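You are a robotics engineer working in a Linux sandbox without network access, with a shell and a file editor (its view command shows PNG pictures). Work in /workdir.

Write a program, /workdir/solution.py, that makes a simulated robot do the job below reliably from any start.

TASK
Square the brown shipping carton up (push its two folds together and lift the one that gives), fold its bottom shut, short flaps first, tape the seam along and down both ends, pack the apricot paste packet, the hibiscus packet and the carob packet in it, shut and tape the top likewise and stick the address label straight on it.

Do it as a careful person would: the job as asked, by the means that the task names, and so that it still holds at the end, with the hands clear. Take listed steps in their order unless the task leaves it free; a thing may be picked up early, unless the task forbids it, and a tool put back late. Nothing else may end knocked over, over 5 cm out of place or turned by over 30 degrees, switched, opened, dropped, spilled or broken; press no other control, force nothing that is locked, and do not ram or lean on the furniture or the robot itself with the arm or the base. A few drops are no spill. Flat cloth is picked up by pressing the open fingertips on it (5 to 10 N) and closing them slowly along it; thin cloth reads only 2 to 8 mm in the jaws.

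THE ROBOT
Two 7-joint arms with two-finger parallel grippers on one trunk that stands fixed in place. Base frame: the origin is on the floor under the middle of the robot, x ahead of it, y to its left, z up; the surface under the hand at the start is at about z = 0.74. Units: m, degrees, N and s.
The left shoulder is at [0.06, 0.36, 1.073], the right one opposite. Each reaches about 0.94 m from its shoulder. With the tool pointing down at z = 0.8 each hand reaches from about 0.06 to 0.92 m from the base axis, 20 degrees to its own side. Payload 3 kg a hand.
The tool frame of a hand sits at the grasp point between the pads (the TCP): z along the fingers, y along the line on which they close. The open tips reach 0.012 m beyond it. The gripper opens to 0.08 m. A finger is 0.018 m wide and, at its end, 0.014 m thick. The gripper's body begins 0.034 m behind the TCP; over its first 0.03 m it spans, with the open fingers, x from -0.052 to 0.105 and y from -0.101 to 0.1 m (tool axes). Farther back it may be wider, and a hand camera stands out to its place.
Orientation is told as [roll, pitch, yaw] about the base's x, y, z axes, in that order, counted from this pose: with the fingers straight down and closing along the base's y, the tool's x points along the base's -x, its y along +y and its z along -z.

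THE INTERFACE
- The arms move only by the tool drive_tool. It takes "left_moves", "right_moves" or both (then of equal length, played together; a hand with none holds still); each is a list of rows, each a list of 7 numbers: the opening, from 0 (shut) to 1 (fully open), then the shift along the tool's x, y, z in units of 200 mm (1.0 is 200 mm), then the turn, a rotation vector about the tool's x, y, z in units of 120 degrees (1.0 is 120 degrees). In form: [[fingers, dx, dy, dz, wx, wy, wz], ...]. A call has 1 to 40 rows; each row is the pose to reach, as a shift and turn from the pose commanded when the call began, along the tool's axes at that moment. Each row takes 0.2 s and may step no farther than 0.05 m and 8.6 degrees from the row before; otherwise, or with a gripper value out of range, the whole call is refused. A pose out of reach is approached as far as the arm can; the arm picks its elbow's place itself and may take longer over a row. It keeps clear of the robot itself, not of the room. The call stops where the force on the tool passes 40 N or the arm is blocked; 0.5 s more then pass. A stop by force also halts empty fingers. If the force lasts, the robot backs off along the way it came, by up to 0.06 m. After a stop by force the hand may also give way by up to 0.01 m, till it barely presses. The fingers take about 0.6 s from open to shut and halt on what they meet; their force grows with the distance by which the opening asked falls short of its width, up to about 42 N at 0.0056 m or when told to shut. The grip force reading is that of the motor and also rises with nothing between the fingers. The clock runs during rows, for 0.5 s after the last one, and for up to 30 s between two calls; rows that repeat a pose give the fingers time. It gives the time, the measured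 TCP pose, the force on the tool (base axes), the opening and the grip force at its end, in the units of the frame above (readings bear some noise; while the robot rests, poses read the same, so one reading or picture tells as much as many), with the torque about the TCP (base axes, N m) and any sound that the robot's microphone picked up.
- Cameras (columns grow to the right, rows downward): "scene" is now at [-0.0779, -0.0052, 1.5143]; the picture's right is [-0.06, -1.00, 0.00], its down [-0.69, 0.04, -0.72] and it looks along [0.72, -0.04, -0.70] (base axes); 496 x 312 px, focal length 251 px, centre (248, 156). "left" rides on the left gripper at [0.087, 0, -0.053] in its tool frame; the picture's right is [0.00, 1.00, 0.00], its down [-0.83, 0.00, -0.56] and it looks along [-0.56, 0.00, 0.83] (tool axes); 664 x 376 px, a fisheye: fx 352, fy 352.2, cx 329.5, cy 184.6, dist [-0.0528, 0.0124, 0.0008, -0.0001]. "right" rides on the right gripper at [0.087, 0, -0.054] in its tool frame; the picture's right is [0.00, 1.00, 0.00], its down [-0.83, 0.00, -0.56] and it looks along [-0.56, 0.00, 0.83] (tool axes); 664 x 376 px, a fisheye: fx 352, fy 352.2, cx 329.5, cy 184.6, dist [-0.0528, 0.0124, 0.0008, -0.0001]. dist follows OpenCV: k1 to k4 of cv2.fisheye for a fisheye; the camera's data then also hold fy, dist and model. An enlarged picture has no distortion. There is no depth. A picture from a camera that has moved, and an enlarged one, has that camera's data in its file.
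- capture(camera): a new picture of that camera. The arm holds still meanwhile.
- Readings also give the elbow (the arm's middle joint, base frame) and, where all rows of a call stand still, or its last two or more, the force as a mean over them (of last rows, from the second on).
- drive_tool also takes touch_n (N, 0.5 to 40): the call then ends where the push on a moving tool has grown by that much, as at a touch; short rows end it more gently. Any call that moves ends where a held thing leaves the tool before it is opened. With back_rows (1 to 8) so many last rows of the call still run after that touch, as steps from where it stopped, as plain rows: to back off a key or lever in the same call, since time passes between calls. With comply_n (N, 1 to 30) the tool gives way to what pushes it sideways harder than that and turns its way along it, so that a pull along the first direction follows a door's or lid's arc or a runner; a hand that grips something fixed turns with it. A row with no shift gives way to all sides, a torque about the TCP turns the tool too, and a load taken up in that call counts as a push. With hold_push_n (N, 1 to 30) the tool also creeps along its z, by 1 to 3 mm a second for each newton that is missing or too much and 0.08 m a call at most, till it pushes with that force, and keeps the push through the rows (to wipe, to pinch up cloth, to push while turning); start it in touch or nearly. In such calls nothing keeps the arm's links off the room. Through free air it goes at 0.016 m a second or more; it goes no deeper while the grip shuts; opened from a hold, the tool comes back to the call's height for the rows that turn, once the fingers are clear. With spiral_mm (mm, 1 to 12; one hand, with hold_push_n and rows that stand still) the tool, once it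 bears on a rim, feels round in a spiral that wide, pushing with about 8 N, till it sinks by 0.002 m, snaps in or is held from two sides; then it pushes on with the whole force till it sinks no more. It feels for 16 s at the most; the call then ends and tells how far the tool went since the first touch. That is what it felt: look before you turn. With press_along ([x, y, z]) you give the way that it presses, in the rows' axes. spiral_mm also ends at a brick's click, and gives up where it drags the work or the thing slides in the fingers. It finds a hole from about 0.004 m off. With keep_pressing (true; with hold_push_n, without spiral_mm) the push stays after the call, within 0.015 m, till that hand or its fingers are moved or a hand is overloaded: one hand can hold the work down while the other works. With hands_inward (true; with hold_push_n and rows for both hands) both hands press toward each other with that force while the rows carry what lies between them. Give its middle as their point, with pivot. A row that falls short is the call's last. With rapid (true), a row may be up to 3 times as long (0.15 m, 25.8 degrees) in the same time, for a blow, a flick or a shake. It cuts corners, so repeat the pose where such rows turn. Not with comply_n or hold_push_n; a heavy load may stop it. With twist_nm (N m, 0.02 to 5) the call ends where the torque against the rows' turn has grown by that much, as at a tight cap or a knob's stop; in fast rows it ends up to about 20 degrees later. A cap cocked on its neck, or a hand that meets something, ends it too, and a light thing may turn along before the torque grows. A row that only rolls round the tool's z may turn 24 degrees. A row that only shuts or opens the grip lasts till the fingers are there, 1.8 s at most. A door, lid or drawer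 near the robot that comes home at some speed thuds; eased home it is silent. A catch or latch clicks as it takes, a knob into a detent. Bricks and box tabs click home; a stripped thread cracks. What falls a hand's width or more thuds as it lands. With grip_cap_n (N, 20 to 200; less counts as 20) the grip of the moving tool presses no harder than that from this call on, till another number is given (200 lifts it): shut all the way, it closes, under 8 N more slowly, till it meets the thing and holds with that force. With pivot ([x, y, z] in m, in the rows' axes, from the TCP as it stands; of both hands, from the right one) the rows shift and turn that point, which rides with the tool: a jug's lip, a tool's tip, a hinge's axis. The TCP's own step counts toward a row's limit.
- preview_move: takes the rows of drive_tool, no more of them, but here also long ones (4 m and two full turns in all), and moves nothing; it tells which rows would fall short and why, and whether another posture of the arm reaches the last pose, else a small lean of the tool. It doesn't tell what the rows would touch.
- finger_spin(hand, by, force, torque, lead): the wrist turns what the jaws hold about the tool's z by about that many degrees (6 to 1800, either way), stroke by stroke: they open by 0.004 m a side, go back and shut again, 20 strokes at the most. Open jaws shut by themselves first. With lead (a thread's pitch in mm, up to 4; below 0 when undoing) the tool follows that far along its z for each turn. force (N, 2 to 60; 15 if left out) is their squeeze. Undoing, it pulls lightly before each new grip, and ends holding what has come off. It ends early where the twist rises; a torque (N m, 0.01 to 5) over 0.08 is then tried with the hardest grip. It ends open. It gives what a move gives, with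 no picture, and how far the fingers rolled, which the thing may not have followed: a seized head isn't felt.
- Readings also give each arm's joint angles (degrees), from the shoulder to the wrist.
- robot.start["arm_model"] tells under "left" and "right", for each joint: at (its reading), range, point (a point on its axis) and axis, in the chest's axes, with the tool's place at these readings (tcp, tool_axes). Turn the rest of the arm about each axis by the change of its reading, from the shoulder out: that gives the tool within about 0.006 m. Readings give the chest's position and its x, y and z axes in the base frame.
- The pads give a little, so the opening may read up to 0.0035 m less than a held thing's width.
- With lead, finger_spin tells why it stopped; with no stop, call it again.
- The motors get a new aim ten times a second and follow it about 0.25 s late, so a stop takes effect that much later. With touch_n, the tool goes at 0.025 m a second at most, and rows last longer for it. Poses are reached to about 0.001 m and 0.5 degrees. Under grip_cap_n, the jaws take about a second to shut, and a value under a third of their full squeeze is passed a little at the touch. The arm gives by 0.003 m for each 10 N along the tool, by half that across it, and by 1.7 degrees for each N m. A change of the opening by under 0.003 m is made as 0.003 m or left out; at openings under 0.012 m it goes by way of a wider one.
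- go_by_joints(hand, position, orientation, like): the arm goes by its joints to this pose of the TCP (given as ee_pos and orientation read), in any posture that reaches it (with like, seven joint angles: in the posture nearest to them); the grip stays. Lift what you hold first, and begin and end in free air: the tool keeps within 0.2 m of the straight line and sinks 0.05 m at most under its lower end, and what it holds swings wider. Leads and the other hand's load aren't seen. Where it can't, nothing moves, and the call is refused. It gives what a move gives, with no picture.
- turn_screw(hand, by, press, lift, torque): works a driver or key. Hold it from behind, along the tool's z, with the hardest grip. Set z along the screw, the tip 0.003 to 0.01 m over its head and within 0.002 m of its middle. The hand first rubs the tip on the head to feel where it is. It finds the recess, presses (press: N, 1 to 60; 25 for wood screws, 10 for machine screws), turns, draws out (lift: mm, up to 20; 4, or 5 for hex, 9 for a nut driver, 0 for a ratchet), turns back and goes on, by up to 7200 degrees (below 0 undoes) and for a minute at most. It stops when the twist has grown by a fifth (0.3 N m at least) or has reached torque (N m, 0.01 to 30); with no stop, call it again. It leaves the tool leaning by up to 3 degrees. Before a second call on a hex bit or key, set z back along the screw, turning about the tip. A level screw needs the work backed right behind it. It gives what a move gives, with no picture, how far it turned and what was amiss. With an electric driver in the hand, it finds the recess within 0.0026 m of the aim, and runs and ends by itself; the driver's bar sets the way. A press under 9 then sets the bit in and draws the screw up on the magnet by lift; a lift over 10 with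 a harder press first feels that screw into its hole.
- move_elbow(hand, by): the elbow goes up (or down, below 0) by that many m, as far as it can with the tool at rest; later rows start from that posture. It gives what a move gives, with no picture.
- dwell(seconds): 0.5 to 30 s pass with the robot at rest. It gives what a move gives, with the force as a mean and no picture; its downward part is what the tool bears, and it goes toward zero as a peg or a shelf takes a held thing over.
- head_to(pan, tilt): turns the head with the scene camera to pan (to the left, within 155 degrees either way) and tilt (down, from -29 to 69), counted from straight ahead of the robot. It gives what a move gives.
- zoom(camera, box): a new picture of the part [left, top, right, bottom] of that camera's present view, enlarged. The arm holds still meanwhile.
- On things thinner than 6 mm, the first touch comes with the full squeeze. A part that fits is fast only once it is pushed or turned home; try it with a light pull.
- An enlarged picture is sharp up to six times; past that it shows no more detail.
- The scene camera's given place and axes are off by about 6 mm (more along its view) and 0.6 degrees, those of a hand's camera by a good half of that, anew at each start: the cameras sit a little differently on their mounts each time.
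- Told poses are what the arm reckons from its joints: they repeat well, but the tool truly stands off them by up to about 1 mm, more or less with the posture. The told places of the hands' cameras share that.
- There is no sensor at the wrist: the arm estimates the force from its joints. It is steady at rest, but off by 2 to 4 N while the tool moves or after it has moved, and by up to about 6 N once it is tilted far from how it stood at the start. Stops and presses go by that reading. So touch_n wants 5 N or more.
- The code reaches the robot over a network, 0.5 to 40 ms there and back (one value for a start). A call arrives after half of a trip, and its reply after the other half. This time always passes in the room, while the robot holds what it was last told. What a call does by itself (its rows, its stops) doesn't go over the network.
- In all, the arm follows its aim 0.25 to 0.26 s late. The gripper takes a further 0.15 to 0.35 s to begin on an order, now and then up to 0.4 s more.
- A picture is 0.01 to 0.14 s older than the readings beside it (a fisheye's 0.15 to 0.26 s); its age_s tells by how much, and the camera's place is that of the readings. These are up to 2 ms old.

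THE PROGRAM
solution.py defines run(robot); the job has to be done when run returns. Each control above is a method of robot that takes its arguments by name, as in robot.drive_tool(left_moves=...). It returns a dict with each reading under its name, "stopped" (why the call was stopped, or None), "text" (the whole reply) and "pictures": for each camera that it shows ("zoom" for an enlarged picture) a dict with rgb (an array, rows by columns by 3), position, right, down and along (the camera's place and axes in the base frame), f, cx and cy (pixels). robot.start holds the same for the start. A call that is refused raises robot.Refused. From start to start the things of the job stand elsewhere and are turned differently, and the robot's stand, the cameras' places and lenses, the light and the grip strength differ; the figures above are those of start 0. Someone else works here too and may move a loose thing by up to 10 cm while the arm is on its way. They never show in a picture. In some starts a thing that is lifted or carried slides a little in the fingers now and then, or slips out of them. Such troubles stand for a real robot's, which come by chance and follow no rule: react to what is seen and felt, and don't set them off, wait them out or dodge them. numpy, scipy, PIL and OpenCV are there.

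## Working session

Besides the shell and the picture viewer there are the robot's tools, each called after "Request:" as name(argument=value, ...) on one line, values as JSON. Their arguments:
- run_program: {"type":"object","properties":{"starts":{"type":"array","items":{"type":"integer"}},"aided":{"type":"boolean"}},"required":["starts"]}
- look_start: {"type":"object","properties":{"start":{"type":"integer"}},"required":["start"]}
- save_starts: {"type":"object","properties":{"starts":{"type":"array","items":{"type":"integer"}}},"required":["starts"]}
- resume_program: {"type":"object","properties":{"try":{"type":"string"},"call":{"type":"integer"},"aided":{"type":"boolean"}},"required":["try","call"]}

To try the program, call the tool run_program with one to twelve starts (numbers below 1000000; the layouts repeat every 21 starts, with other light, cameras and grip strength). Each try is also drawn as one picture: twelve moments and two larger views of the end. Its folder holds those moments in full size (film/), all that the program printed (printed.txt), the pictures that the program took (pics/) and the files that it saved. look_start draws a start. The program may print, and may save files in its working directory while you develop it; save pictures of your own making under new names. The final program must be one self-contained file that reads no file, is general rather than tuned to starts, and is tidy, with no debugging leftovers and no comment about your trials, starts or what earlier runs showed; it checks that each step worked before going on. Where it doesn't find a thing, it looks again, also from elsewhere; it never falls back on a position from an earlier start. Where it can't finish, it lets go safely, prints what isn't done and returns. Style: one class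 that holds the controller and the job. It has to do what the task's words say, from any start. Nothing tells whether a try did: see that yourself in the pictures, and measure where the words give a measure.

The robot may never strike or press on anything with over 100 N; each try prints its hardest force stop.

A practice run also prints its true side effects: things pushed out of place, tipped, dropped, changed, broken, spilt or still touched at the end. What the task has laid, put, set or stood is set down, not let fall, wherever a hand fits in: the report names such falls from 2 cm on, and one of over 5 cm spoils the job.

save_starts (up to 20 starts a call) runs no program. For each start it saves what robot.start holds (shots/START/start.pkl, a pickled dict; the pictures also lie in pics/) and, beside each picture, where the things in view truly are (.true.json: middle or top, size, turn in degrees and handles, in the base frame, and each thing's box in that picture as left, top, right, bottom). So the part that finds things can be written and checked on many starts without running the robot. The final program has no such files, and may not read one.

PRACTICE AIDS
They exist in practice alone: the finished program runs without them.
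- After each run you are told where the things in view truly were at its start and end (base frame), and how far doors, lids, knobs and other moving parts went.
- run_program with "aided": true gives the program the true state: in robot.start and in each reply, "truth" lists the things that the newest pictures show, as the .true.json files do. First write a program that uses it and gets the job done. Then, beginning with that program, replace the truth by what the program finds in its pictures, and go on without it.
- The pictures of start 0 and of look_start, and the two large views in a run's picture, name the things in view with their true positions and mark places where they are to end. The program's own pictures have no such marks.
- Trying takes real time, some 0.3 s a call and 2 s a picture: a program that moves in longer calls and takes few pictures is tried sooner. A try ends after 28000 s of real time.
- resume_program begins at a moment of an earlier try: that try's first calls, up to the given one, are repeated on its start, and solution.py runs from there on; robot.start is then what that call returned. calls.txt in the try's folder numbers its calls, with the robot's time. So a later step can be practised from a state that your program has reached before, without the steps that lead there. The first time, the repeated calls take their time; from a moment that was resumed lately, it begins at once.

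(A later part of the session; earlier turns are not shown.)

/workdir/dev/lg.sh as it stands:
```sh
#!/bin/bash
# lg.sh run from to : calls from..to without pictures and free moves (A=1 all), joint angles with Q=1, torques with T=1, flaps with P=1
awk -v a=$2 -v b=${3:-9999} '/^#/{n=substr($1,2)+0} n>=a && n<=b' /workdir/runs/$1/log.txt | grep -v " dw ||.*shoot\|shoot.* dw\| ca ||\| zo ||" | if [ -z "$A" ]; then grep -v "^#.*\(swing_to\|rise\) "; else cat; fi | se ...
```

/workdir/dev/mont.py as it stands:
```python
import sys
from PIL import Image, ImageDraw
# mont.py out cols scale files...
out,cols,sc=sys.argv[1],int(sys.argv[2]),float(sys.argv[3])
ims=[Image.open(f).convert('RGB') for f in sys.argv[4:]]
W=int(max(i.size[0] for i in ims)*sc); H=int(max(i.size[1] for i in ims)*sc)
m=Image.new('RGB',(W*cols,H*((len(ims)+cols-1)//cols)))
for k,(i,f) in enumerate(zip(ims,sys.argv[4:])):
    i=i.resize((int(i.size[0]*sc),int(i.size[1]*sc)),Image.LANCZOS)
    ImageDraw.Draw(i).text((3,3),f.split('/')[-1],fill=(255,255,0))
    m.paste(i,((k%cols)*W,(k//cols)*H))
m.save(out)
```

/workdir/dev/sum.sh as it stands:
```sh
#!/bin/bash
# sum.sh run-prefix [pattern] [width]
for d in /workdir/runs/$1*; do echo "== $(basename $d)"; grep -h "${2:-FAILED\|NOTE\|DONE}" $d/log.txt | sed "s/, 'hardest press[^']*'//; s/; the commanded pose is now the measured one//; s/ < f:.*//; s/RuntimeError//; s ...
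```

Request:
run_program(starts=[1,2,3,4,6,9], aided=true)

```text
start 1: the program ran to its end; ended at 1364 s after 651 calls; force stops 0; side effects: none; picture: runs/067_start1/film.png
truly, at the start (base frame, m): brown shipping carton middle [0.64, 0.334, 0.742], turned 55.0 degrees; apricot paste packet middle [0.452, 0.559, 0.759], turned -117.0 degrees; brown shipping carton inside top [0.677, 0.308, 0.813], turned 55.0 degrees; hibiscus packet middle [0.376, 0.597, 0.764], turned -117.0 degrees; carob packet middle [0.3, 0.635, 0.762], turned -117.0 degrees; address label middle [0.802, 0.165, 0.815], turned -59.0 degrees; packet tray middle [0.376, 0.597, 0.746], turned 153.0 degrees; brown shipping carton left top flap middle [0.553, 0.352, 0.748], turned to 0.0 degrees (shut 90.0, open 0.0); brown shipping carton front top flap middle [0.57, 0.383, 0.742], turned to 0.0 degrees (shut 90.0, open 0.0); brown shipping carton back top flap middle [0.649, 0.498, 0.751], turned to 0.0 degrees (shut 90.0, open 0.0); brown shipping carton left wall middle [0.62, 0.305, 0.748], turned to 2.0 degrees (shut 90.0, open 0.0); brown shipping carton left bottom flap middle [0.688, 0.258, 0.748], turned to 0.0 degrees (shut 90.0, open 0.0); red tape gun middle [0.501, 0.777, 0.769], turned -51.0 degrees; label feeder middle [0.825, 0.178, 0.777], turned -59.0 degrees; brown shipping carton back wall middle [0.72, 0.449, 0.751], turned to 178.0 degrees (shut 90.0, open 0.0)
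truly, at the end (base frame, m): brown shipping carton middle [0.604, 0.241, 0.792], turned -173.0 degrees; address label middle [0.591, 0.282, 0.845], turned -82.0 degrees; packet tray middle [0.358, 0.596, 0.746], turned 148.0 degrees; red tape gun middle [0.506, 0.778, 0.769], turned -49.0 degrees; brown shipping carton back top flap middle [0.587, 0.348, 0.843], turned to 90.2 degrees (shut 90.0, open 0.0); brown shipping carton right top flap middle [0.522, 0.303, 0.839], turned to 90.0 degrees (shut 90.0, open 0.0); brown shipping carton back wall middle [0.583, 0.383, 0.792], turned to 91.1 degrees (shut 90.0, open 0.0)
truly, parts that move: brown shipping carton left top flap turns from 90 (shut) to 0 (open) degrees: 0 at the start, -87.5 to 138.3 on the way, 90 at the end; brown shipping carton front top flap turns from 90 (shut) to 0 (open) degrees: 0 at the start, -88.4 to 90.4 on the way, 90.3 at the end; brown shipping carton back top flap turns from 90 (shut) to 0 (open) degrees: 0 at the start, -86.8 to 90.3 on the way, 90.2 at the end; brown shipping carton left wall turns from 90 (shut) to 0 (open) degrees: 2 at the start, 2 to 135 on the way, 88.9 at the end; brown shipping carton left bottom flap turns from 90 (shut) to 0 (open) degrees: 0 at the start, -0.1 to 146.8 on the way, 89.7 at the end; brown shipping carton back wall turns from 90 (shut) to 0 (open) degrees: 178 at the start, 45 to 178 on the way, 91.1 at the end; brown shipping carton front bottom flap turns from 90 (shut) to 0 (open) degrees: 0 at the start, 0 to 90.4 on the way, 90 at the end; brown shipping carton back bottom flap turns from 90 (shut) to 0 (open) degrees: 0 at the start, -0.6 to 90.4 on the way, 90 at the end
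Could not square the carton up: the flat carton did not come along
Could not tape the bottom: the tape did not catch
Could not stick the label on: the controller broke the call off; the robot may have moved
Could not stick the label on: the carton does not have the shape that it should
The carton is packed, taped and labelled.

start 2: the program ran to its end; ended at 1025 s after 522 calls; force stops 0; side effects: none; picture: runs/067_start2/film.png
truly, at the start (base frame, m): brown shipping carton middle [0.753, 0.003, 0.742], turned -89.0 degrees; apricot paste packet middle [0.663, 0.355, 0.759], turned 5.0 degrees; brown shipping carton inside top [0.708, 0.002, 0.813], turned -89.0 degrees; hibiscus packet middle [0.67, 0.27, 0.764], turned 5.0 degrees; carob packet middle [0.677, 0.185, 0.762], turned 5.0 degrees; address label middle [0.703, -0.332, 0.815], turned -114.0 degrees; packet tray middle [0.67, 0.27, 0.746], turned -85.0 degrees; brown shipping carton back bottom flap middle [0.669, -0.138, 0.751], turned to 0.0 degrees (shut 90.0, open 0.0); label feeder middle [0.727, -0.342, 0.777], turned -114.0 degrees; brown shipping carton back wall middle [0.755, -0.137, 0.751], turned to 178.0 degrees (shut 90.0, open 0.0); brown shipping carton front bottom flap middle [0.666, 0.002, 0.742], turned to 0.0 degrees (shut 90.0, open 0.0); brown shipping carton left bottom flap middle [0.67, 0.037, 0.748], turned to 0.0 degrees (shut 90.0, open 0.0); red tape gun middle [0.871, 0.351, 0.769], turned -93.0 degrees; brown shipping carton left wall middle [0.752, 0.038, 0.748], turned to 2.0 degrees (shut 90.0, open 0.0); brown shipping carton back top flap middle [0.841, -0.135, 0.751], turned to 0.0 degrees (shut 90.0, open 0.0); brown shipping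 carton left top flap middle [0.834, 0.04, 0.748], turned to 0.0 degrees (shut 90.0, open 0.0)
truly, at the end (base frame, m): brown shipping carton middle [0.663, 0.062, 0.792], turned 25.0 degrees; address label middle [0.709, -0.034, 0.845], turned -68.0 degrees; brown shipping carton left top flap middle [0.629, -0.032, 0.839], turned to 90.0 degrees (shut 90.0, open 0.0); brown shipping carton left wall middle [0.597, -0.047, 0.792], turned to 89.0 degrees (shut 90.0, open 0.0); packet tray middle [0.67, 0.27, 0.746], turned -85.0 degrees; brown shipping carton back top flap middle [0.71, -0.035, 0.843], turned to 90.3 degrees (shut 90.0, open 0.0); brown shipping carton front top flap middle [0.678, 0.03, 0.843], turned to 90.3 degrees (shut 90.0, open 0.0); label feeder middle [0.727, -0.342, 0.777], turned -114.0 degrees
truly, parts that move: brown shipping carton back bottom flap turns from 90 (shut) to 0 (open) degrees: 0 at the start, 0 to 90.3 on the way, 90 at the end; brown shipping carton back wall turns from 90 (shut) to 0 (open) degrees: 178 at the start, 45 to 178 on the way, 91 at the end; brown shipping carton front bottom flap turns from 90 (shut) to 0 (open) degrees: 0 at the start, -0.2 to 90.4 on the way, 90 at the end; brown shipping carton left bottom flap turns from 90 (shut) to 0 (open) degrees: 0 at the start, 0 to 144.8 on the way, 89.7 at the end; brown shipping carton left wall turns from 90 (shut) to 0 (open) degrees: 2 at the start, 2 to 135 on the way, 89 at the end; brown shipping carton back top flap turns from 90 (shut) to 0 (open) degrees: 0 at the start, -87.8 to 90.3 on the way, 90.3 at the end; brown shipping carton left top flap turns from 90 (shut) to 0 (open) degrees: 0 at the start, -88.9 to 143.1 on the way, 90 at the end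; brown shipping carton right bottom flap turns from 90 (shut) to 0 (open) degrees: -0 at the start, -0 to 147.7 on the way, 89.7 at the end
The carton is packed, taped and labelled.

start 3: the program ran to its end; ended at 999 s after 518 calls; force stops 0; side effects: none; picture: runs/067_start3/film.png
truly, at the start (base frame, m): brown shipping carton middle [0.747, -0.038, 0.742], turned -97.0 degrees; apricot paste packet middle [0.717, 0.369, 0.759], turned -6.0 degrees; brown shipping carton inside top [0.702, -0.032, 0.813], turned -97.0 degrees; hibiscus packet middle [0.708, 0.285, 0.764], turned -6.0 degrees; carob packet middle [0.698, 0.2, 0.762], turned -6.0 degrees; address label middle [0.69, -0.425, 0.815], turned -66.0 degrees; brown shipping carton back bottom flap middle [0.643, -0.166, 0.751], turned to 0.0 degrees (shut 90.0, open 0.0); brown shipping carton right bottom flap middle [0.643, -0.201, 0.744], turned to -0.0 degrees (shut 90.0, open 0.0); packet tray middle [0.708, 0.285, 0.746], turned -96.0 degrees; brown shipping carton front bottom flap middle [0.661, -0.027, 0.742], turned to 0.0 degrees (shut 90.0, open 0.0); brown shipping carton back wall middle [0.729, -0.176, 0.751], turned to 178.0 degrees (shut 90.0, open 0.0); brown shipping carton left bottom flap middle [0.669, 0.007, 0.748], turned to 0.0 degrees (shut 90.0, open 0.0); brown shipping carton left wall middle [0.751, -0.003, 0.748], turned to 2.0 degrees (shut 90.0, open 0.0); brown shipping carton back top flap middle [0.815, -0.187, 0.751], turned to 0.0 degrees (shut 90.0, open 0.0); label feeder middle [0.714, -0.415, 0.777], turned -66.0 degrees; brown shipping carton front top flap middle [0.832, -0.048, 0.742], turned to 0.0 degrees (shut 90.0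, open 0.0)
truly, at the end (base frame, m): brown shipping carton middle [0.662, 0.068, 0.792], turned 24.0 degrees; address label middle [0.704, -0.028, 0.845], turned -69.0 degrees; brown shipping carton front top flap middle [0.677, 0.035, 0.843], turned to 90.3 degrees (shut 90.0, open 0.0); brown shipping carton left top flap middle [0.627, -0.026, 0.839], turned to 90.0 degrees (shut 90.0, open 0.0); label feeder middle [0.714, -0.415, 0.777], turned -66.0 degrees; brown shipping carton left wall middle [0.594, -0.041, 0.792], turned to 89.0 degrees (shut 90.0, open 0.0)
truly, parts that move: brown shipping carton back bottom flap turns from 90 (shut) to 0 (open) degrees: 0 at the start, -3.6 to 90.4 on the way, 90 at the end; brown shipping carton right bottom flap turns from 90 (shut) to 0 (open) degrees: -0 at the start, -0 to 143.2 on the way, 89.7 at the end; brown shipping carton front bottom flap turns from 90 (shut) to 0 (open) degrees: 0 at the start, 0 to 90.4 on the way, 90 at the end; brown shipping carton back wall turns from 90 (shut) to 0 (open) degrees: 178 at the start, 45 to 178 on the way, 91 at the end; brown shipping carton left bottom flap turns from 90 (shut) to 0 (open) degrees: 0 at the start, 0 to 149.9 on the way, 89.7 at the end; brown shipping carton left wall turns from 90 (shut) to 0 (open) degrees: 2 at the start, 2 to 135 on the way, 89 at the end; brown shipping carton back top flap turns from 90 (shut) to 0 (open) degrees: 0 at the start, -86.1 to 90.3 on the way, 90.2 at the end; brown shipping carton front top flap turns from 90 (shut) to 0 (open) degrees: 0 at the start, -88.1 to 90.4 on the way, 90.3 at the end
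The carton is packed, taped and labelled.

start 4: the program ran to its end; ended at 1133 s after 539 calls; force stops 0; side effects: none; picture: runs/067_start4/film.png
truly, at the start (base frame, m): brown shipping carton middle [0.562, 0.435, 0.742], turned -45.0 degrees; apricot paste packet middle [0.277, 0.714, 0.759], turned 42.0 degrees; brown shipping carton inside top [0.53, 0.404, 0.813], turned -45.0 degrees; hibiscus packet middle [0.334, 0.651, 0.764], turned 42.0 degrees; carob packet middle [0.391, 0.588, 0.762], turned 42.0 degrees; address label middle [0.824, 0.167, 0.815], turned -58.0 degrees; brown shipping carton left bottom flap middle [0.479, 0.402, 0.748], turned to 0.0 degrees (shut 90.0, open 0.0); packet tray middle [0.334, 0.651, 0.746], turned -48.0 degrees; brown shipping carton left wall middle [0.537, 0.46, 0.748], turned to 2.0 degrees (shut 90.0, open 0.0); brown shipping carton front bottom flap middle [0.501, 0.374, 0.742], turned to 0.0 degrees (shut 90.0, open 0.0); brown shipping carton left top flap middle [0.595, 0.519, 0.748], turned to 0.0 degrees (shut 90.0, open 0.0); brown shipping carton front top flap middle [0.623, 0.497, 0.742], turned to 0.0 degrees (shut 90.0, open 0.0); red tape gun middle [0.459, 0.831, 0.769], turned -59.0 degrees; brown shipping carton back bottom flap middle [0.6, 0.275, 0.751], turned to 0.0 degrees (shut 90.0, open 0.0); brown shipping carton right bottom flap middle [0.628, 0.253, 0.744], turned to -0.0 degrees (shut 90.0, open 0.0); brown shipping carton back wall middle [0.661, 0.337, 0.751], turned to 178.0 degrees (shut 90.0, open 0.0)
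truly, at the end (base frame, m): brown shipping carton middle [0.572, 0.289, 0.792], turned -172.0 degrees; address label middle [0.558, 0.335, 0.845], turned -83.0 degrees; brown shipping carton back top flap middle [0.554, 0.396, 0.843], turned to 90.2 degrees (shut 90.0, open 0.0); brown shipping carton right top flap middle [0.49, 0.351, 0.839], turned to 90.0 degrees (shut 90.0, open 0.0); packet tray middle [0.334, 0.651, 0.746], turned -48.0 degrees; brown shipping carton back wall middle [0.549, 0.431, 0.792], turned to 91.3 degrees (shut 90.0, open 0.0); brown shipping carton right wall middle [0.455, 0.345, 0.792], turned to 88.7 degrees (shut 90.0, open 0.0); red tape gun middle [0.462, 0.834, 0.769], turned -58.0 degrees; brown shipping carton front top flap middle [0.567, 0.325, 0.843], turned to 90.3 degrees (shut 90.0, open 0.0)
truly, parts that move: brown shipping carton left bottom flap turns from 90 (shut) to 0 (open) degrees: 0 at the start, 0 to 145.4 on the way, 89.7 at the end; brown shipping carton left wall turns from 90 (shut) to 0 (open) degrees: 2 at the start, 2 to 135 on the way, 88.7 at the end; brown shipping carton front bottom flap turns from 90 (shut) to 0 (open) degrees: 0 at the start, 0 to 90.4 on the way, 90 at the end; brown shipping carton left top flap turns from 90 (shut) to 0 (open) degrees: 0 at the start, -87.7 to 141.6 on the way, 90 at the end; brown shipping carton front top flap turns from 90 (shut) to 0 (open) degrees: 0 at the start, -87.1 to 90.3 on the way, 90.3 at the end; brown shipping carton back bottom flap turns from 90 (shut) to 0 (open) degrees: 0 at the start, 0 to 90.3 on the way, 90 at the end; brown shipping carton right bottom flap turns from 90 (shut) to 0 (open) degrees: -0 at the start, -0 to 149.8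 on the way, 89.7 at the end; brown shipping carton back wall turns from 90 (shut) to 0 (open) degrees: 178 at the start, 45 to 178 on the way, 91.3 at the end
The carton is packed, taped and labelled.

start 6: the program ran to its end; ended at 745 s after 385 calls; force stops 0; side effects: apricot paste packet was let fall 2 cm into its place; carob packet was let fall 3 cm into its place; picture: runs/067_start6/film.png
truly, at the start (base frame, m): brown shipping carton middle [0.686, -0.011, 0.742], turned -95.0 degrees; apricot paste packet middle [0.667, 0.342, 0.759], turned 5.0 degrees; brown shipping carton inside top [0.642, -0.006, 0.813], turned -95.0 degrees; hibiscus packet middle [0.675, 0.258, 0.764], turned 5.0 degrees; carob packet middle [0.682, 0.173, 0.762], turned 5.0 degrees; address label middle [0.622, -0.378, 0.815], turned -99.0 degrees; brown shipping carton back bottom flap middle [0.587, -0.142, 0.751], turned to 0.0 degrees (shut 90.0, open 0.0); packet tray middle [0.675, 0.258, 0.746], turned -85.0 degrees; brown shipping carton back wall middle [0.673, -0.15, 0.751], turned to 178.0 degrees (shut 90.0, open 0.0); brown shipping carton front bottom flap middle [0.6, -0.002, 0.742], turned to 0.0 degrees (shut 90.0, open 0.0); label feeder middle [0.648, -0.382, 0.777], turned -99.0 degrees; brown shipping carton left bottom flap middle [0.608, 0.032, 0.748], turned to 0.0 degrees (shut 90.0, open 0.0); brown shipping carton back top flap middle [0.759, -0.158, 0.751], turned to 0.0 degrees (shut 90.0, open 0.0); brown shipping carton left wall middle [0.69, 0.024, 0.748], turned to 2.0 degrees (shut 90.0, open 0.0); brown shipping carton front top flap middle [0.772, -0.019, 0.742], turned to 0.0 degrees (shut 90.0, open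 0.0); brown shipping carton left top flap middle [0.772, 0.016, 0.748], turned to 0.0 degrees (shut 90.0, open 0.0)
truly, at the end (base frame, m): brown shipping carton middle [0.64, -0.14, 0.792], turned 98.0 degrees; apricot paste packet middle [0.727, -0.192, 0.762], turned -171.0 degrees; hibiscus packet middle [0.717, -0.138, 0.765], turned -169.0 degrees; carob packet middle [0.706, -0.064, 0.765], turned -169.0 degrees; address label middle [0.622, -0.378, 0.815], turned -99.0 degrees; brown shipping carton front top flap middle [0.617, -0.143, 0.87], turned to -40.0 degrees (shut 90.0, open 0.0); brown shipping carton left top flap middle [0.73, -0.26, 0.862], turned to -50.0 degrees (shut 90.0, open 0.0); brown shipping carton right top flap middle [0.692, 0.006, 0.862], turned to -50.1 degrees (shut 90.0, open 0.0); brown shipping carton left wall middle [0.725, -0.233, 0.792], turned to 87.3 degrees (shut 90.0, open 0.0); brown shipping carton right wall middle [0.697, -0.021, 0.792], turned to 87.3 degrees (shut 90.0, open 0.0); brown shipping carton back top flap middle [0.808, -0.111, 0.867], turned to -48.5 degrees (shut 90.0, open 0.0); brown shipping carton left bottom flap middle [0.719, -0.198, 0.746], turned to 89.8 degrees (shut 90.0, open 0.0); brown shipping carton right bottom flap middle [0.703, -0.056, 0.746], turned to 89.8 degrees (shut 90.0, open 0.0); brown shipping carton back wall middle [0.782, -0.115, 0.792], turned to 92.7 degrees (shut 90.0, open 0.0); brown shipping carton back bottom flap middle [0.746, -0.119, 0.742], turned to 90.0 degrees (shut 90.0, open 0.0); label feeder middle [0.648, -0.382, 0.777], turned -99.0 degrees
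truly, parts that move: brown shipping carton back bottom flap turns from 90 (shut) to 0 (open) degrees: 0 at the start, -0.4 to 90.3 on the way, 90 at the end; brown shipping carton back wall turns from 90 (shut) to 0 (open) degrees: 178 at the start, 45 to 178 on the way, 92.7 at the end; brown shipping carton front bottom flap turns from 90 (shut) to 0 (open) degrees: 0 at the start, 0 to 90.4 on the way, 90.2 at the end; brown shipping carton left bottom flap turns from 90 (shut) to 0 (open) degrees: 0 at the start, 0 to 150.1 on the way, 89.8 at the end; brown shipping carton back top flap turns from 90 (shut) to 0 (open) degrees: 0 at the start, -86.9 to 1.4 on the way, -48.5 at the end; brown shipping carton left wall turns from 90 (shut) to 0 (open) degrees: 2 at the start, 2 to 135 on the way, 87.3 at the end; brown shipping carton front top flap turns from 90 (shut) to 0 (open) degrees: 0 at the start, -86.8 to 1.8 on the way, -40 at the end; brown shipping carton left top flap turns from 90 (shut) to 0 (open) degrees: 0 at the start, -88.8 to 0 on the way, -50 at the end
Could not fold the top's short flaps: the left hand fell short of its goal
Could not fold the top's short flaps: the left hand fell short of its goal
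GAVE UP 14 fold the top's short flaps the left hand fell short of its goal

start 9: the program ran to its end; ended at 796 s after 457 calls; force stops 0; side effects: apricot paste packet was let fall 3 cm into its place; picture: runs/067_start9/film.png
truly, at the start (base frame, m): brown shipping carton middle [0.692, 0.012, 0.742], turned -103.0 degrees; apricot paste packet middle [0.7, 0.395, 0.759], turned -10.0 degrees; brown shipping carton inside top [0.648, 0.022, 0.813], turned -103.0 degrees; hibiscus packet middle [0.686, 0.311, 0.764], turned -10.0 degrees; carob packet middle [0.671, 0.227, 0.762], turned -10.0 degrees; address label middle [0.713, -0.324, 0.815], turned -76.0 degrees; brown shipping carton right bottom flap middle [0.571, -0.14, 0.744], turned to -0.0 degrees (shut 90.0, open 0.0); brown shipping carton back bottom flap middle [0.576, -0.105, 0.751], turned to 0.0 degrees (shut 90.0, open 0.0); brown shipping carton back wall middle [0.66, -0.125, 0.751], turned to 178.0 degrees (shut 90.0, open 0.0); label feeder middle [0.738, -0.318, 0.777], turned -76.0 degrees; brown shipping carton back top flap middle [0.744, -0.144, 0.751], turned to 0.0 degrees (shut 90.0, open 0.0); packet tray middle [0.686, 0.311, 0.746], turned -100.0 degrees; brown shipping carton left bottom flap middle [0.62, 0.065, 0.748], turned to 0.0 degrees (shut 90.0, open 0.0); brown shipping carton front bottom flap middle [0.608, 0.031, 0.742], turned to 0.0 degrees (shut 90.0, open 0.0); brown shipping carton left wall middle [0.7, 0.046, 0.748], turned to 2.0 degrees (shut 90.0, open 0.0); brown shipping carton front top flap middle [0.776, -0.008, 0.742], turned to 0.0 degrees (shut 90.0, open 0.0)
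truly, at the end (base frame, m): brown shipping carton middle [0.721, -0.105, 0.792], turned -105.0 degrees; apricot paste packet middle [0.644, -0.152, 0.762], turned 167.0 degrees; brown shipping carton inside top [0.652, -0.087, 0.748], turned -105.0 degrees; hibiscus packet middle [0.667, -0.071, 0.772], turned 165.0 degrees; carob packet middle [0.675, 0.317, 0.762], turned -4.0 degrees; address label middle [0.713, -0.324, 0.815], turned -76.0 degrees; brown shipping carton right top flap middle [0.619, -0.22, 0.862], turned to -50.3 degrees (shut 90.0, open 0.0); brown shipping carton back top flap middle [0.555, -0.068, 0.866], turned to -49.1 degrees (shut 90.0, open 0.0); brown shipping carton right wall middle [0.624, -0.193, 0.792], turned to 87.3 degrees (shut 90.0, open 0.0); brown shipping carton back wall middle [0.581, -0.075, 0.792], turned to 92.7 degrees (shut 90.0, open 0.0); brown shipping carton front top flap middle [0.748, -0.112, 0.866], turned to -49.4 degrees (shut 90.0, open 0.0); brown shipping carton right bottom flap middle [0.632, -0.158, 0.746], turned to 89.8 degrees (shut 90.0, open 0.0); packet tray middle [0.686, 0.311, 0.746], turned -100.0 degrees; brown shipping carton left top flap middle [0.684, 0.04, 0.862], turned to -49.6 degrees (shut 90.0, open 0.0); brown shipping carton back bottom flap middle [0.616, -0.084, 0.742], turned to 90.0 degrees (shut 90.0, open 0.0); label feeder middle [0.738, -0.318, 0.777], turned -76.0 degrees
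truly, parts that move: brown shipping carton right bottom flap turns from 90 (shut) to 0 (open) degrees: -0 at the start, -0 to 149.5 on the way, 89.8 at the end; brown shipping carton back bottom flap turns from 90 (shut) to 0 (open) degrees: 0 at the start, -1.4 to 90.3 on the way, 90 at the end; brown shipping carton back wall turns from 90 (shut) to 0 (open) degrees: 178 at the start, 45 to 178 on the way, 92.7 at the end; brown shipping carton back top flap turns from 90 (shut) to 0 (open) degrees: 0 at the start, -87.3 to 2.7 on the way, -49.1 at the end; brown shipping carton left bottom flap turns from 90 (shut) to 0 (open) degrees: 0 at the start, 0 to 146.4 on the way, 89.9 at the end; brown shipping carton front bottom flap turns from 90 (shut) to 0 (open) degrees: 0 at the start, -3.2 to 90.4 on the way, 90.2 at the end; brown shipping carton left wall turns from 90 (shut) to 0 (open) degrees: 2 at the start, 2 to 135 on the way, 87.3 at the end; brown shipping carton front top flap turns from 90 (shut) to 0 (open) degrees: 0 at the start, -88.6 to 1.8 on the way, -49.4 at the end
Could not pack the carob packet: the jaws missed the carob packet
Could not pack the carob packet: the carob packet was not where it had been seen
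GAVE UP 13 pack the carob packet the carob packet was not where it had been seen
```

```bash
cd /workdir; N=22 dev/sum.sh 067 "FAILED\|NOTE\|DONE\|PLAN\|REFUSED" 190
```

```text
== 067_start1
   PLAN bench_cost [588 339 88] [1.0 0.1 0.1 0.5 2.4]
   PLAN berth_cost [670 313 83] [1.0 0.0 0.0 0.1 0.1 0.8]
   PLAN dock_cost [596 312 7] [4.2 3.8 0.9 4.2 0.5 0.2 0.4]
   PLAN squaring_cost [625 316 -94] [2.6 0.5 0.5 2.1]
FAILED 3 ('the flat carton did not come along') | lay_out:1032 < square_up:1057
   PLAN squaring_cost [625 315 -94] [0.0 0.6 0.5 2.1]
FAILED 7 ('the tape did not catch') | run_tape:1317 < tape:1258
#620 work.attempt.stick_label.approach.swing_to go_by_joints REFUSED the controller broke the call off; the robot may have moved
#621 work.attempt.stick_label.approach.swing_to drive_tool REFUSED the controller broke the call off; the robot may have moved
FAILED 18 Refused('the controller broke the call off; the robot may have moved') | _answer:53 < call:67
BACKOFF FAILED ('the right hand fell short of its goal')
FAILED 18 ('the carton does not have the shape that it should') | see_carton:944 < see_carton:1502 < measure_box:954 < see_box:959 < stick_label:1355
#631 work.attempt.back_off.back_off.wait dwell REFUSED the controller broke the call off; the robot may have moved
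BACKOFF FAILED Refused('the controller broke the call off; the robot may have moved')
DONE t=1364
== 067_start2
   PLAN bench_cost [702 -8 89] [0.0 0.0 0.0 7.4 1.6]
   PLAN berth_cost [661 -116 76] [1.5 0.1 0.0 0.0 0.1 0.2]
   PLAN dock_cost [692 -3 25] [0.1 0.7 0.1 0.5 0.0 0.4 0.9]
   PLAN squaring_cost [669 -84 -127] [1.3 1.0 0.7 1.6]
#293 work.attempt.pack.approach.swing_to go_by_joints REFUSED it found no way there; nothing moved
DONE t=1025
== 067_start3
   PLAN bench_cost [670 -87 88] [0.0 0.0 0.0 0.1 0.1]
   PLAN berth_cost [674 -97 88] [0.1 0.0 0.0 0.0 0.0 0.3]
   PLAN dock_cost [690 -1 25] [0.0 0.8 0.1 0.6 0.0 0.3 0.4]
   PLAN squaring_cost [715 -80 -102] [0.4 0.0 0.3 0.1]
DONE t=999
== 067_start4
   PLAN bench_cost [633 304 90] [0.6 0.1 0.1 1.4 1.9]
   PLAN berth_cost [645 313 90] [0.2 0.0 0.0 0.1 0.1 0.9]
   PLAN dock_cost [561 355 10] [3.5 4.2 1.2 5.2 0.8 0.2 1.0]
   PLAN squaring_cost [637 301 -91] [1.4 0.8 0.6 1.8]
DONE t=1133
== 067_start6
   PLAN bench_cost [728 -82 91] [0.0 0.0 0.0 0.8 0.9]
   PLAN berth_cost [708 -129 98] [0.7 0.0 0.0 0.0 0.1 0.2]
   PLAN dock_cost [672 -37 22] [0.1 0.7 0.1 0.5 0.1 0.3 1.5]
   PLAN squaring_cost [792 -154 -77] [1.6 0.3 0.3 0.5]
#359 work.attempt.fold_short_flaps.bring.approach.swing_to go_by_joints REFUSED it found no way there; nothing moved
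   NOTE 360 ['left hand out of reach: row 10 (row 10: the arm would meet the other arm; short by 0.018 m and 3.0 degrees)']
   NOTE 367 ['left hand out of reach: row 2 (row 2: the arm would meet the other arm; short by 0.037 m and 0.0 degrees)']
FAILED 14 ('the left hand fell short of its goal') | move:636 < rise:693 < park:729 < see_box:958 < bring:1118 < fold_short_flaps:1144
   NOTE 371 ['left hand out of reach: row 1 (row 1: the arm would meet the other arm; short by 0.027 m and 0.0 degrees)']
BACKOFF FAILED ('the left hand fell short of its goal')
   NOTE 374 ['left hand out of reach: row 1 (row 1: the arm would meet the other arm; short by 0.01 m and 0.0 degrees)']
   NOTE 375 ['left hand out of reach: row 1 (row 1: the arm would meet the other arm; short by 0.027 m and 0.0 degrees)']
BACKOFF FAILED ('the left hand fell short of its goal')
   NOTE 376 ['left hand out of reach: row 1 (row 1: the arm would meet the other arm; short by 0.027 m and 0.0 degrees)']
FAILED 14 ('the left hand fell short of its goal') | move:636 < rise:693 < park:729 < see_box:958 < bring:1102 < fold_short_flaps:1144
   NOTE 379 ['left hand out of reach: row 1 (row 1: the arm would meet the other arm; short by 0.01 m and 0.0 degrees)']
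   NOTE 380 ['left hand out of reach: row 1 (row 1: the arm would meet the other arm; short by 0.027 m and 0.0 degrees)']
BACKOFF FAILED ('the left hand fell short of its goal')
   NOTE 383 ['left hand out of reach: row 1 (row 1: the arm would meet the other arm; short by 0.01 m and 0.0 degrees)']
   NOTE 384 ['left hand out of reach: row 1 (row 1: the arm would meet the other arm; short by 0.027 m and 0.0 degrees)']
BACKOFF FAILED ('the left hand fell short of its goal')
   NOTE 385 ['left hand out of reach: row 1 (row 1: the arm would meet the other arm; short by 0.027 m and 0.0 degrees)']
== 067_start9
   PLAN bench_cost [660 -9 89] [0.2 0.0 0.0 0.4 2.1]
   PLAN berth_cost [650 -78 82] [0.9 0.0 0.0 0.0 0.0 0.4]
   PLAN dock_cost [690 -8 25] [0.0 0.7 0.1 0.5 0.1 0.4 0.3]
   PLAN squaring_cost [663 -47 -120] [0.4 0.3 0.4 0.6]
#297 work.attempt.pack.approach.swing_to go_by_joints REFUSED it found no way there; nothing moved
FAILED 13 ('the jaws missed the carob packet') | take:1187 < pack:1208
FAILED 13 ('the carob packet was not where it had been seen') | reach_for:1005 < take:1183 < pack:1208
FAILED 13 ('the carob packet was not where it had been seen') | reach_for:1005 < take:1183 < pack:1208
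```

```bash
cd /workdir && for d in runs/067*; do echo $d; ls -l --time-style=full-iso $d | awk '{print $7,$9}' | grep -v shot | sed 's/\.[0-9]* / /' | tr '\n' ';' | cut -c1-200; echo; done; A=1 Q=1 dev/lg.sh 067_start1 608 651; tail -45 runs/067_start1/calls.txt | cut -c1-160
```

```text
runs/067_start1
 ;00:00:00 calls.txt;17:16:47 film;00:00:00 film.png;17:15:41 log.txt;17:15:40 pics;17:15:41 printed.txt;14:38:47 solution.py;14:38:50 state00.pkl;14:39:03 state01.pkl;14:39:19 state02.pkl;14:41:15 st

runs/067_start2
 ;00:00:00 calls.txt;14:58:14 film;00:00:00 film.png;14:57:36 log.txt;14:57:36 pics;14:57:36 printed.txt;14:38:16 solution.py;14:38:18 state00.pkl;14:38:26 state01.pkl;14:38:42 state02.pkl;14:40:42 st

runs/067_start3
 ;00:00:00 calls.txt;14:56:32 film;00:00:00 film.png;14:56:01 log.txt;14:56:01 pics;14:56:01 printed.txt;14:38:16 solution.py;14:38:17 state00.pkl;14:38:25 state01.pkl;14:38:40 state02.pkl;14:40:02 st

runs/067_start4
 ;00:00:00 calls.txt;14:59:56 film;00:00:00 film.png;14:59:22 log.txt;14:59:22 pics;14:59:22 printed.txt;14:38:17 solution.py;14:38:18 state00.pkl;14:38:27 state01.pkl;14:38:42 state02.pkl;14:40:48 st

runs/067_start6
 ;00:00:00 calls.txt;14:52:01 film;00:00:00 film.png;14:51:32 log.txt;14:51:00 pics;14:51:32 printed.txt;14:38:17 solution.py;14:38:18 state00.pkl;14:38:25 state01.pkl;14:38:41 state02.pkl;14:41:15 st

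runs/067_start9
 ;00:00:00 calls.txt;14:52:23 film;00:00:00 film.png;14:51:48 log.txt;14:51:47 pics;14:51:48 printed.txt;14:38:44 solution.py;14:38:46 state00.pkl;14:38:58 state01.pkl;14:39:14 state02.pkl;14:40:47 st

   LABEL label_model -0.35 off [6.8 -2.2 0.9] true off [-396.6 -285.4 -76.5]
STEP 18 stick the label on at call 608 t=1286
   SEE model 0.74 [592 310] [9 105 85] err [-3.6 -2.3 1.8]
#610 stick_label.approach R[404 -119 1123] F[-2 1 -1] o0.3 q[30 -24 5 136 2 68 -12] || C[604 241 792] y-173
#611 stick_label.approach.swing_to go | R[542 48 1127] F[0 -0 1] o0.3 q[38 6 10 108 -41 58 -92] || C[604 241 792] y-173
#612 stick_label.approach.swing_to go | R[567 278 1070] F[-1 2 0] o0.3 q[45 37 17 81 -83 48 -171] || C[604 241 792] y-173
#613 stick_label.approach R[567 278 966] F[-1 3 -1] o0.3 q[45 44 15 81 -92 46 -160] || C[604 241 792] y-173
#614 stick_label R[567 278 923] F[-2 2 0] o0.3 q[46 48 14 80 -95 45 -156] || C[604 241 792] y-173
#615 stick_label R[549 275 868] F[0 2 1] o0.3 q[42 53 19 79 -81 42 -168] || C[604 241 792] y-173
#616 stick_label R[549 275 869] F[0 2 -1] o12.4 q[42 53 19 79 -81 42 -168] || C[604 241 792] y-173
#617 stick_label R[532 273 887] F[-3 2 0] o12.4 q[42 49 20 83 -81 43 -167] || C[604 241 792] y-173
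#618 stick_label.withdraw R[532 272 946] F[-1 5 -2] o12.4 q[40 43 22 85 -76 45 -172] || C[604 241 792] y-173
#619 stick_label.approach R[532 272 946] F[-1 4 -2] o36.3 q[40 43 22 85 -76 45 -172] || C[604 241 792] y-173
#620 work.attempt.stick_label.approach.swing_to go_by_joints REFUSED the controller broke the call off; the robot may have moved
#621 work.attempt.stick_label.approach.swing_to drive_tool REFUSED the controller broke the call off; the robot may have moved
FAILED 18 Refused('the controller broke the call off; the robot may have moved') | _answer:53 < call:67 < f:1472 < move:626 < swing_to:713 < approach:722 < stick_label:1369 < f:1528
#622 BACK.wait dw || C[604 241 792] y-173
#623 BACK R[601 271 891] F[-0 1 -1] o48.4 q[56 54 -6 73 -50 31 79] || C[604 241 792] y-173
BACKOFF FAILED RuntimeError('the right hand fell short of its goal')
#624 BACK.wait dw || C[604 241 792] y-173
#625 BACK R[601 271 891] F[-0 1 -1] o48.4 q[56 54 -6 73 -50 31 79] || C[604 241 792] y-173
#626 BACK R[581 267 913] F[-1 -0 -1] o48.4 q[58 48 -7 78 -51 31 81] || C[604 241 792] y-173
#627 BACK.park.rise R[581 268 1070] F[1 1 0] o48.4 q[55 37 -2 77 -43 42 67] || C[604 241 792] y-173
#628 BACK.park.swing_to go | R[546 50 1132] F[0 0 -0] o48.4 q[40 6 4 106 -21 55 28] || C[604 241 792] y-173
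#629 BACK.park.swing_to go | R[404 -119 1123] F[1 0 0] o48.4 q[30 -25 4 136 2 68 -12] || C[604 241 792] y-173
STEP 18 stick the label on at call 629 t=1330
FAILED 18 RuntimeError('the carton does not have the shape that it should') | see_carton:944 < see_carton:1502 < measure_box:954 < see_box:959 < stick_label:1355 < f:1528
#631 work.attempt.BACK.wait dwell REFUSED the controller broke the call off; the robot may have moved
BACKOFF FAILED Refused('the controller broke the call off; the robot may have moved')
#632 BACK.wait dw || C[604 241 792] y-173
STEP 18 stick the label on at call 632 t=1336
   SEE model 0.33 [592 310] [9 151 84] err [-3.5 -2.6 1.7]
#634 stick_label.approach R[404 -119 1123] F[1 0 0] o36.3 q[30 -24 4 136 2 68 -12] || C[604 241 792] y-173
#635 stick_label.approach.swing_to go | R[589 78 1099] F[-0 0 -2] o36.3 q[37 17 6 96 -22 56 29] || C[604 241 792] y-173
#636 stick_label.approach.swing_to go | R[636 288 949] F[1 1 -0] o36.3 q[51 57 1 57 -42 42 69] || C[604 241 792] y-173
#637 stick_label.approach R[635 289 913] F[-1 2 2] o36.3 q[52 61 -0 56 -43 39 71] || C[604 241 792] y-173
#638 stick_label R[636 289 873] F[-2 0 0] o36.3 q[52 65 -1 54 -43 37 72] || C[604 241 792] y-173
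#639 stick_label R[636 288 872] F[-2 0 0] o36.3 q[52 65 -2 55 -43 37 72] || C[604 241 792] y-173
#640 stick_label R[611 285 872] F[-0 0 1] o36.3 q[54 60 -3 64 -46 34 77] || C[604 241 792] y-173
#641 stick_label R[611 284 873] F[-2 0 -1] o36.3 q[54 60 -3 64 -45 34 77] || C[604 241 792] y-173
#642 stick_label R[591 281 873] F[-1 3 1] o36.3 q[56 56 -5 70 -47 33 81] || C[604 241 792] y-173
#643 stick_label R[591 281 872] F[-1 1 -0] o36.3 q[56 56 -5 70 -47 33 81] || C[604 241 792] y-173
#644 stick_label R[566 278 901] F[-0 3 -1] o36.3 q[58 50 -5 77 -48 33 83] || C[604 241 792] y-173
#645 stick_label R[566 278 873] F[-1 1 -1] o36.3 q[58 53 -6 76 -48 31 84] || C[604 241 792] y-173
#646 stick_label R[544 274 900] F[-1 2 -2] o36.3 q[58 47 -4 82 -51 33 86] || C[604 241 792] y-173
#647 stick_label R[544 274 873] F[0 2 1] o36.3 q[59 50 -6 81 -52 31 88] || C[604 241 792] y-173
#648 stick_label.park.rise R[545 274 1071] F[-1 1 -1] o36.3 q[56 34 0 79 -42 46 72] || C[604 241 792] y-173
#649 stick_label.park.swing_to go | R[526 55 1130] F[0 1 1] o36.3 q[40 5 5 108 -20 57 30] || C[604 241 792] y-173
#650 stick_label.park.swing_to go | R[404 -119 1124] F[2 1 -0] o36.3 q[30 -24 4 136 2 68 -12] || C[604 241 792] y-173
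   LABEL stuck_label_model 0.68 off [2.8 -0.8 0.5] true off [-1.0 0.6 -0.7]
DONE t=1364
604 1281.4 s drive_tool
605 1282.7 s drive_tool
606 1284.6 s go_by_joints
607 1286.5 s go_by_joints
608 1286.5 s zoom
609 1286.8 s zoom
610 1288.2 s drive_tool
611 1290.9 s go_by_joints
612 1293.8 s go_by_joints
613 1295.0 s drive_tool
614 1296.1 s drive_tool
615 1301.5 s drive_tool
616 1302.8 s drive_tool
617 1305.2 s drive_tool
618 1306.9 s drive_tool
619 1307.9 s drive_tool
620 1318.4 s dwell
621 1320.1 s drive_tool
622 1322.7 s dwell
623 1324.0 s drive_tool
624 1325.4 s drive_tool
625 1326.9 s drive_tool
626 1328.6 s go_by_joints
627 1330.4 s go_by_joints
628 1330.4 s zoom
629 1335.6 s dwell
630 1335.7 s zoom
631 1337.8 s drive_tool
632 1339.9 s go_by_joints
633 1341.8 s go_by_joints
634 1342.6 s drive_tool
635 1343.7 s drive_tool
636 1345.5 s drive_tool
637 1346.4 s drive_tool
638 1348.3 s drive_tool
639 1349.2 s drive_tool
640 1351.0 s drive_tool
641 1352.1 s drive_tool
642 1354.9 s drive_tool
643 1356.2 s drive_tool
644 1358.9 s drive_tool
645 1360.5 s drive_tool
646 1362.3 s go_by_joints
647 1364.1 s go_by_joints
648 1364.1 s zoom
```

```bash
cd /workdir && ls -l --time-style=full-iso runs/067_start1/ | awk '{print $7,$9}' | sed 's/\.[0-9]* / /' | grep "state\|shot6" | tr '\n' ';'; echo; ls -l --time-style=full-iso runs/067_start1/pics | awk '{print $7,$9}' | sed 's/\.[0-9]* / /' | grep png | tail -8; ls runs/067_start1/pics | tail -12; P=1 dev/lg.sh 067_start1 596 634 | cut -c1-220 | head -12; uptime; ps aux --sort=-%cpu | head -5 | cut -c1-200
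```

```text
15:01:32 shot600.pkl;15:01:55 shot608.pkl;15:01:56 shot609.pkl;16:14:50 shot630.pkl;16:31:46 shot633.pkl;17:15:40 shot651.pkl;14:38:50 state00.pkl;14:39:03 state01.pkl;14:39:19 state02.pkl;14:41:15 state03.pkl;14:45:01 state04.pkl;14:45:23 state05.pkl;14:45:47 state06.pkl;14:46:32 state07.pkl;14:51:37 state08.pkl;14:52:20 state09.pkl;14:52:45 state10.pkl;14:53:29 state11.pkl;14:54:10 state12.pkl;14:54:45 state13.pkl;14:55:17 state14.pkl;14:55:54 state15.pkl;14:57:07 state16.pkl;15:01:22 state17.pkl;15:01:55 state18.pkl;
00:00:00 579_zoom.png
00:00:00 645_zoom.png
00:00:00 651_right.png
00:00:00 659_zoom.png
00:00:00 660_zoom.png
00:00:00 682_zoom.png
00:00:00 685_zoom.png
00:00:00 704_zoom.png
651_right.json
651_right.png
659_zoom.json
659_zoom.png
660_zoom.json
660_zoom.png
682_zoom.json
682_zoom.png
685_zoom.json
685_zoom.png
704_zoom.json
704_zoom.png
#598 peel_label.reach_for.approach R[737 122 898] F[-1 2 2] o63.9 || btf=90 ftf=90 ltf=90 rtf=90 C[604 241 792] y-173
   SPOT label 0.72 [802 165 31] err [-1 1 0]
#601 peel_label R[729 119 834] F[-0 1 0] o63.9 || btf=90 ftf=90 ltf=90 rtf=90 C[604 241 792] y-173
#602 peel_label R[762 140 835] F[-1 3 0] o63.9 || btf=90 ftf=90 ltf=90 rtf=90 C[604 241 792] y-173
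#603 peel_label R[763 140 834] F[-2 2 0] o0.3 || btf=90 ftf=90 ltf=90 rtf=90 C[604 241 792] y-173
#604 peel_label R[780 151 964] F[-1 2 -0] o0.3 || btf=90 ftf=90 ltf=90 rtf=90 C[604 241 792] y-173
   LABEL label_model -0.35 off [6.8 -2.2 0.9] true off [-396.6 -285.4 -76.5]
STEP 18 stick the label on at call 608 t=1286
   SEE model 0.74 [592 310] [9 105 85] err [-3.6 -2.3 1.8]
#610 stick_label.approach R[404 -119 1123] F[-2 1 -1] o0.3 || btf=90 rtf=90 C[604 241 792] y-173
#613 stick_label.approach R[567 278 966] F[-1 3 -1] o0.3 || btf=90 ftf=90 ltf=90 rtf=90 C[604 241 792] y-173
#614 stick_label R[567 278 923] F[-2 2 0] o0.3 || btf=90 ftf=90 ltf=90 rtf=90 C[604 241 792] y-173
 17:17:26 up 10:59,  0 users,  load average: 0.19, 0.06, 0.02
USER       PID %CPU %MEM    VSZ   RSS TTY      STAT START   TIME COMMAND
agent    12265  7.1  0.0   5784  2800 ?        S    17:17   0:00 bash /dev/fd/3
root         1  0.3  0.3  67596 14260 ?        S<Ll 06:17   2:25 /process_api --firecracker-init --addr 0.0.0.0:2024 --max-ws-buffer-size 32768 --block-local-connections --log-vsock-port 5002 --contro
root     12018  0.2  0.0      0     0 ?        I    17:15   0:00 [kdamond.0]
```

View /workdir/runs/067_start1/film.png

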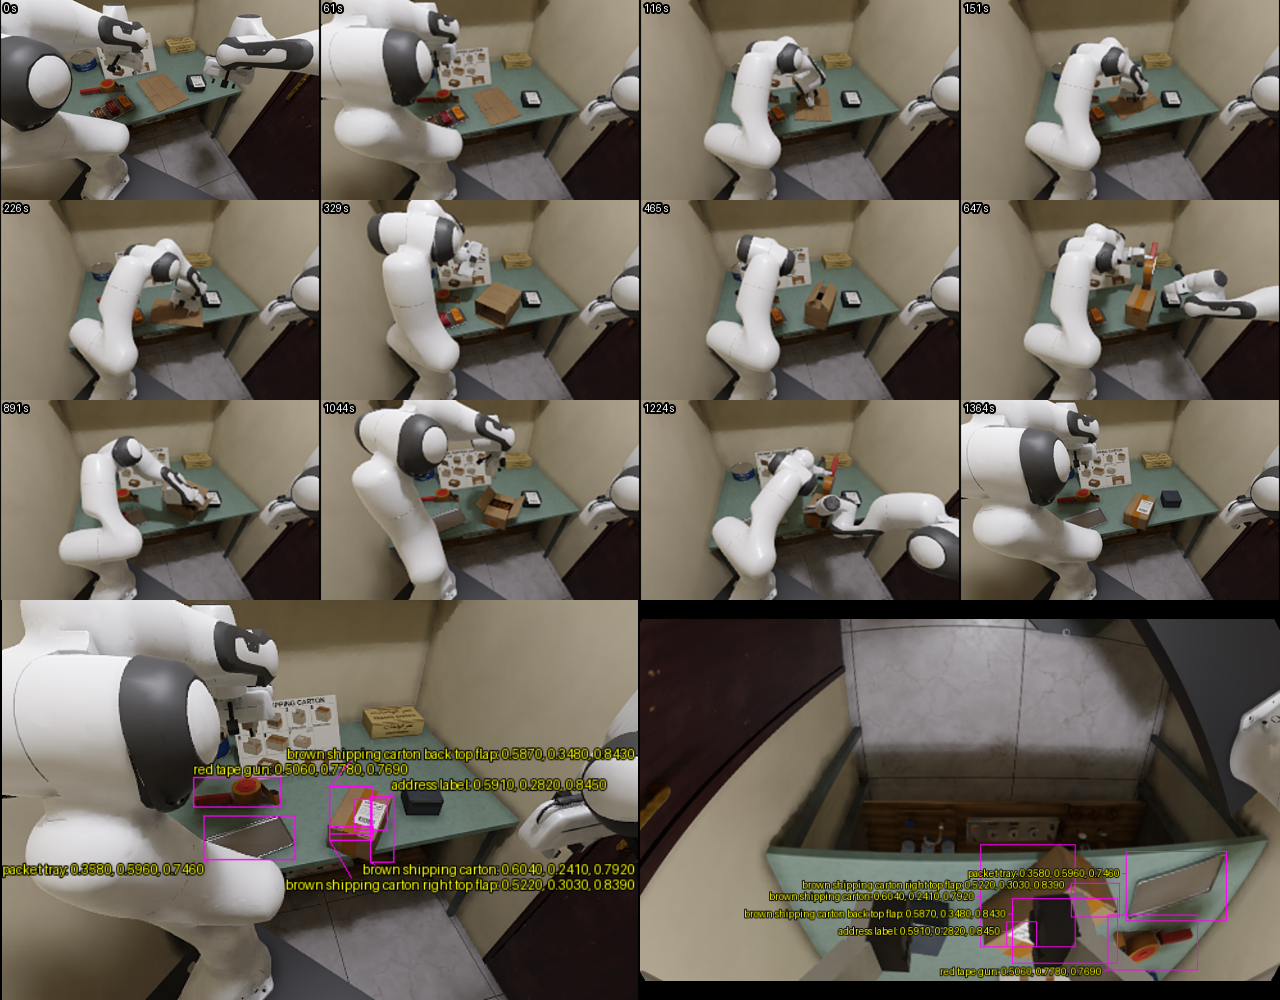

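```bash
cd /workdir && for r in 067_start2 067_start3 067_start4 066_start5 066_start16; do echo $r $(ls -l --time-style=full-iso runs/$r/ | awk '{print $7,$9}' | sed 's/\.[0-9]* / /' | grep "state1[678]\|log.txt" | tr '\n' ';'); done; python3 dev/mont.py tmp/m.png 3 0.55 runs/067_start1/pics/660_zoom.png runs/067_start1/pics/682_zoom.png runs/067_start1/pics/704_zoom.png $(for r in 2 3 4; do ls runs/067_start$r/pics/*zoom.png | tail -1; done); sed -n '/STEP 18/,$p' runs/067_start4/log.txt | grep -v "swing\|rise" | cut -c1-150 | head -16
```

```text
067_start2 14:57:36 log.txt;14:52:18 state16.pkl;14:56:09 state17.pkl;14:56:42 state18.pkl;
067_start3 14:56:01 log.txt;14:50:48 state16.pkl;14:54:38 state17.pkl;14:55:08 state18.pkl;
067_start4 14:59:22 log.txt;14:53:37 state16.pkl;14:57:50 state17.pkl;14:58:26 state18.pkl;
066_start5 14:17:35 log.txt;14:13:08 state16.pkl;14:16:33 state17.pkl;14:16:57 state18.pkl;
066_start16 14:21:16 log.txt;14:17:07 state16.pkl;14:20:08 state17.pkl;14:20:33 state18.pkl;
STEP 18 stick the label on at call 512 t=1083
#513 t-1 work.attempt.stick_label.see_box.measure_box.see_carton.see_carton.shoot.shoot zo || btf=90 ftf=90 ltf=90 rtf=90 rw=89 C[573 290 792] y-172 t
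   SEE model 0.74 [562 361] [7 96 95] err [-0.8 -0.1 -0.7]
#514 t1084 work.attempt.stick_label.approach dr | R[404 -119 1123] F[1 0 -0] T[-0.05 0.02 -0.11] o0.3 q[29 -24 6 136 3 68 -12] || btf=90 ftf=90 ltf=90
#517 t1091 work.attempt.stick_label.approach dr | R[536 330 966] F[2 0 -1] T[0.34 -0.05 0.06] o0.3 q[57 50 7 71 -81 49 -164] || bbf=90 btf=90 fbf=90 f
#518 t1092 work.attempt.stick_label dr | R[535 330 924] F[2 -0 0] T[0.30 0.17 0.21] o0.3 q[58 54 6 70 -83 48 -161] || bbf=90 btf=90 fbf=90 ftf=90 lbf=
#519 t1097 work.attempt.stick_label dr | R[517 328 868] F[0 2 1] T[0.12 0.10 0.10] o0.3 q[53 58 13 68 -71 46 -171] || bbf=90 btf=90 fbf=90 ftf=90 lbf=
#520 t1098 work.attempt.stick_label dr | R[518 329 870] F[2 0 -2] T[0.23 0.14 0.00] o12.4 q[52 58 13 68 -71 46 -171] || bbf=90 btf=90 fbf=90 ftf=90 lb
#521 t1101 work.attempt.stick_label dr | R[500 326 888] F[2 -0 -2] T[0.40 0.07 0.02] o12.4 q[53 53 13 73 -71 46 -170] || bbf=90 btf=90 fbf=90 ftf=90 l
#522 t1103 work.attempt.stick_label.withdraw dr | R[500 326 948] F[1 -0 -2] T[0.34 -0.17 0.07] o12.4 q[52 48 15 74 -68 49 -174] || bbf=90 btf=90 fbf=9
#523 t1104 work.attempt.stick_label.approach dr | R[500 326 948] F[1 -0 -2] T[0.35 -0.16 0.06] o36.4 q[52 48 15 74 -68 49 -174] || bbf=90 btf=90 fbf=9
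#525 t1111 work.attempt.stick_label.approach dr | R[605 339 912] F[1 -0 -1] T[0.19 0.06 0.10] o36.4 q[58 75 -4 32 -34 51 67] || bbf=90 btf=90 fbf=90 f
#526 t1112 work.attempt.stick_label dr | R[605 338 871] F[2 0 -2] T[0.16 -0.01 0.00] o36.4 q[59 81 -9 26 -29 50 66] || bbf=90 btf=90 fbf=90 ftf=90 lbf
#527 t1114 work.attempt.stick_label dr | R[604 337 872] F[2 0 -1] T[0.21 0.00 -0.04] o36.4 q[65 80 -27 32 -9 46 63] || bbf=90 btf=90 fbf=90 ftf=90 lbf
#528 t1115 work.attempt.stick_label dr | R[580 334 872] F[1 -0 -2] T[0.22 -0.06 -0.04] o36.4 q[71 70 -28 52 -11 38 67] || bbf=90 btf=90 fbf=90 ftf=90 
#529 t1117 work.attempt.stick_label dr | R[580 334 871] F[2 0 -2] T[0.24 -0.07 -0.11] o36.4 q[71 70 -28 51 -11 39 67] || bbf=90 btf=90 fbf=90 ftf=90 l
```

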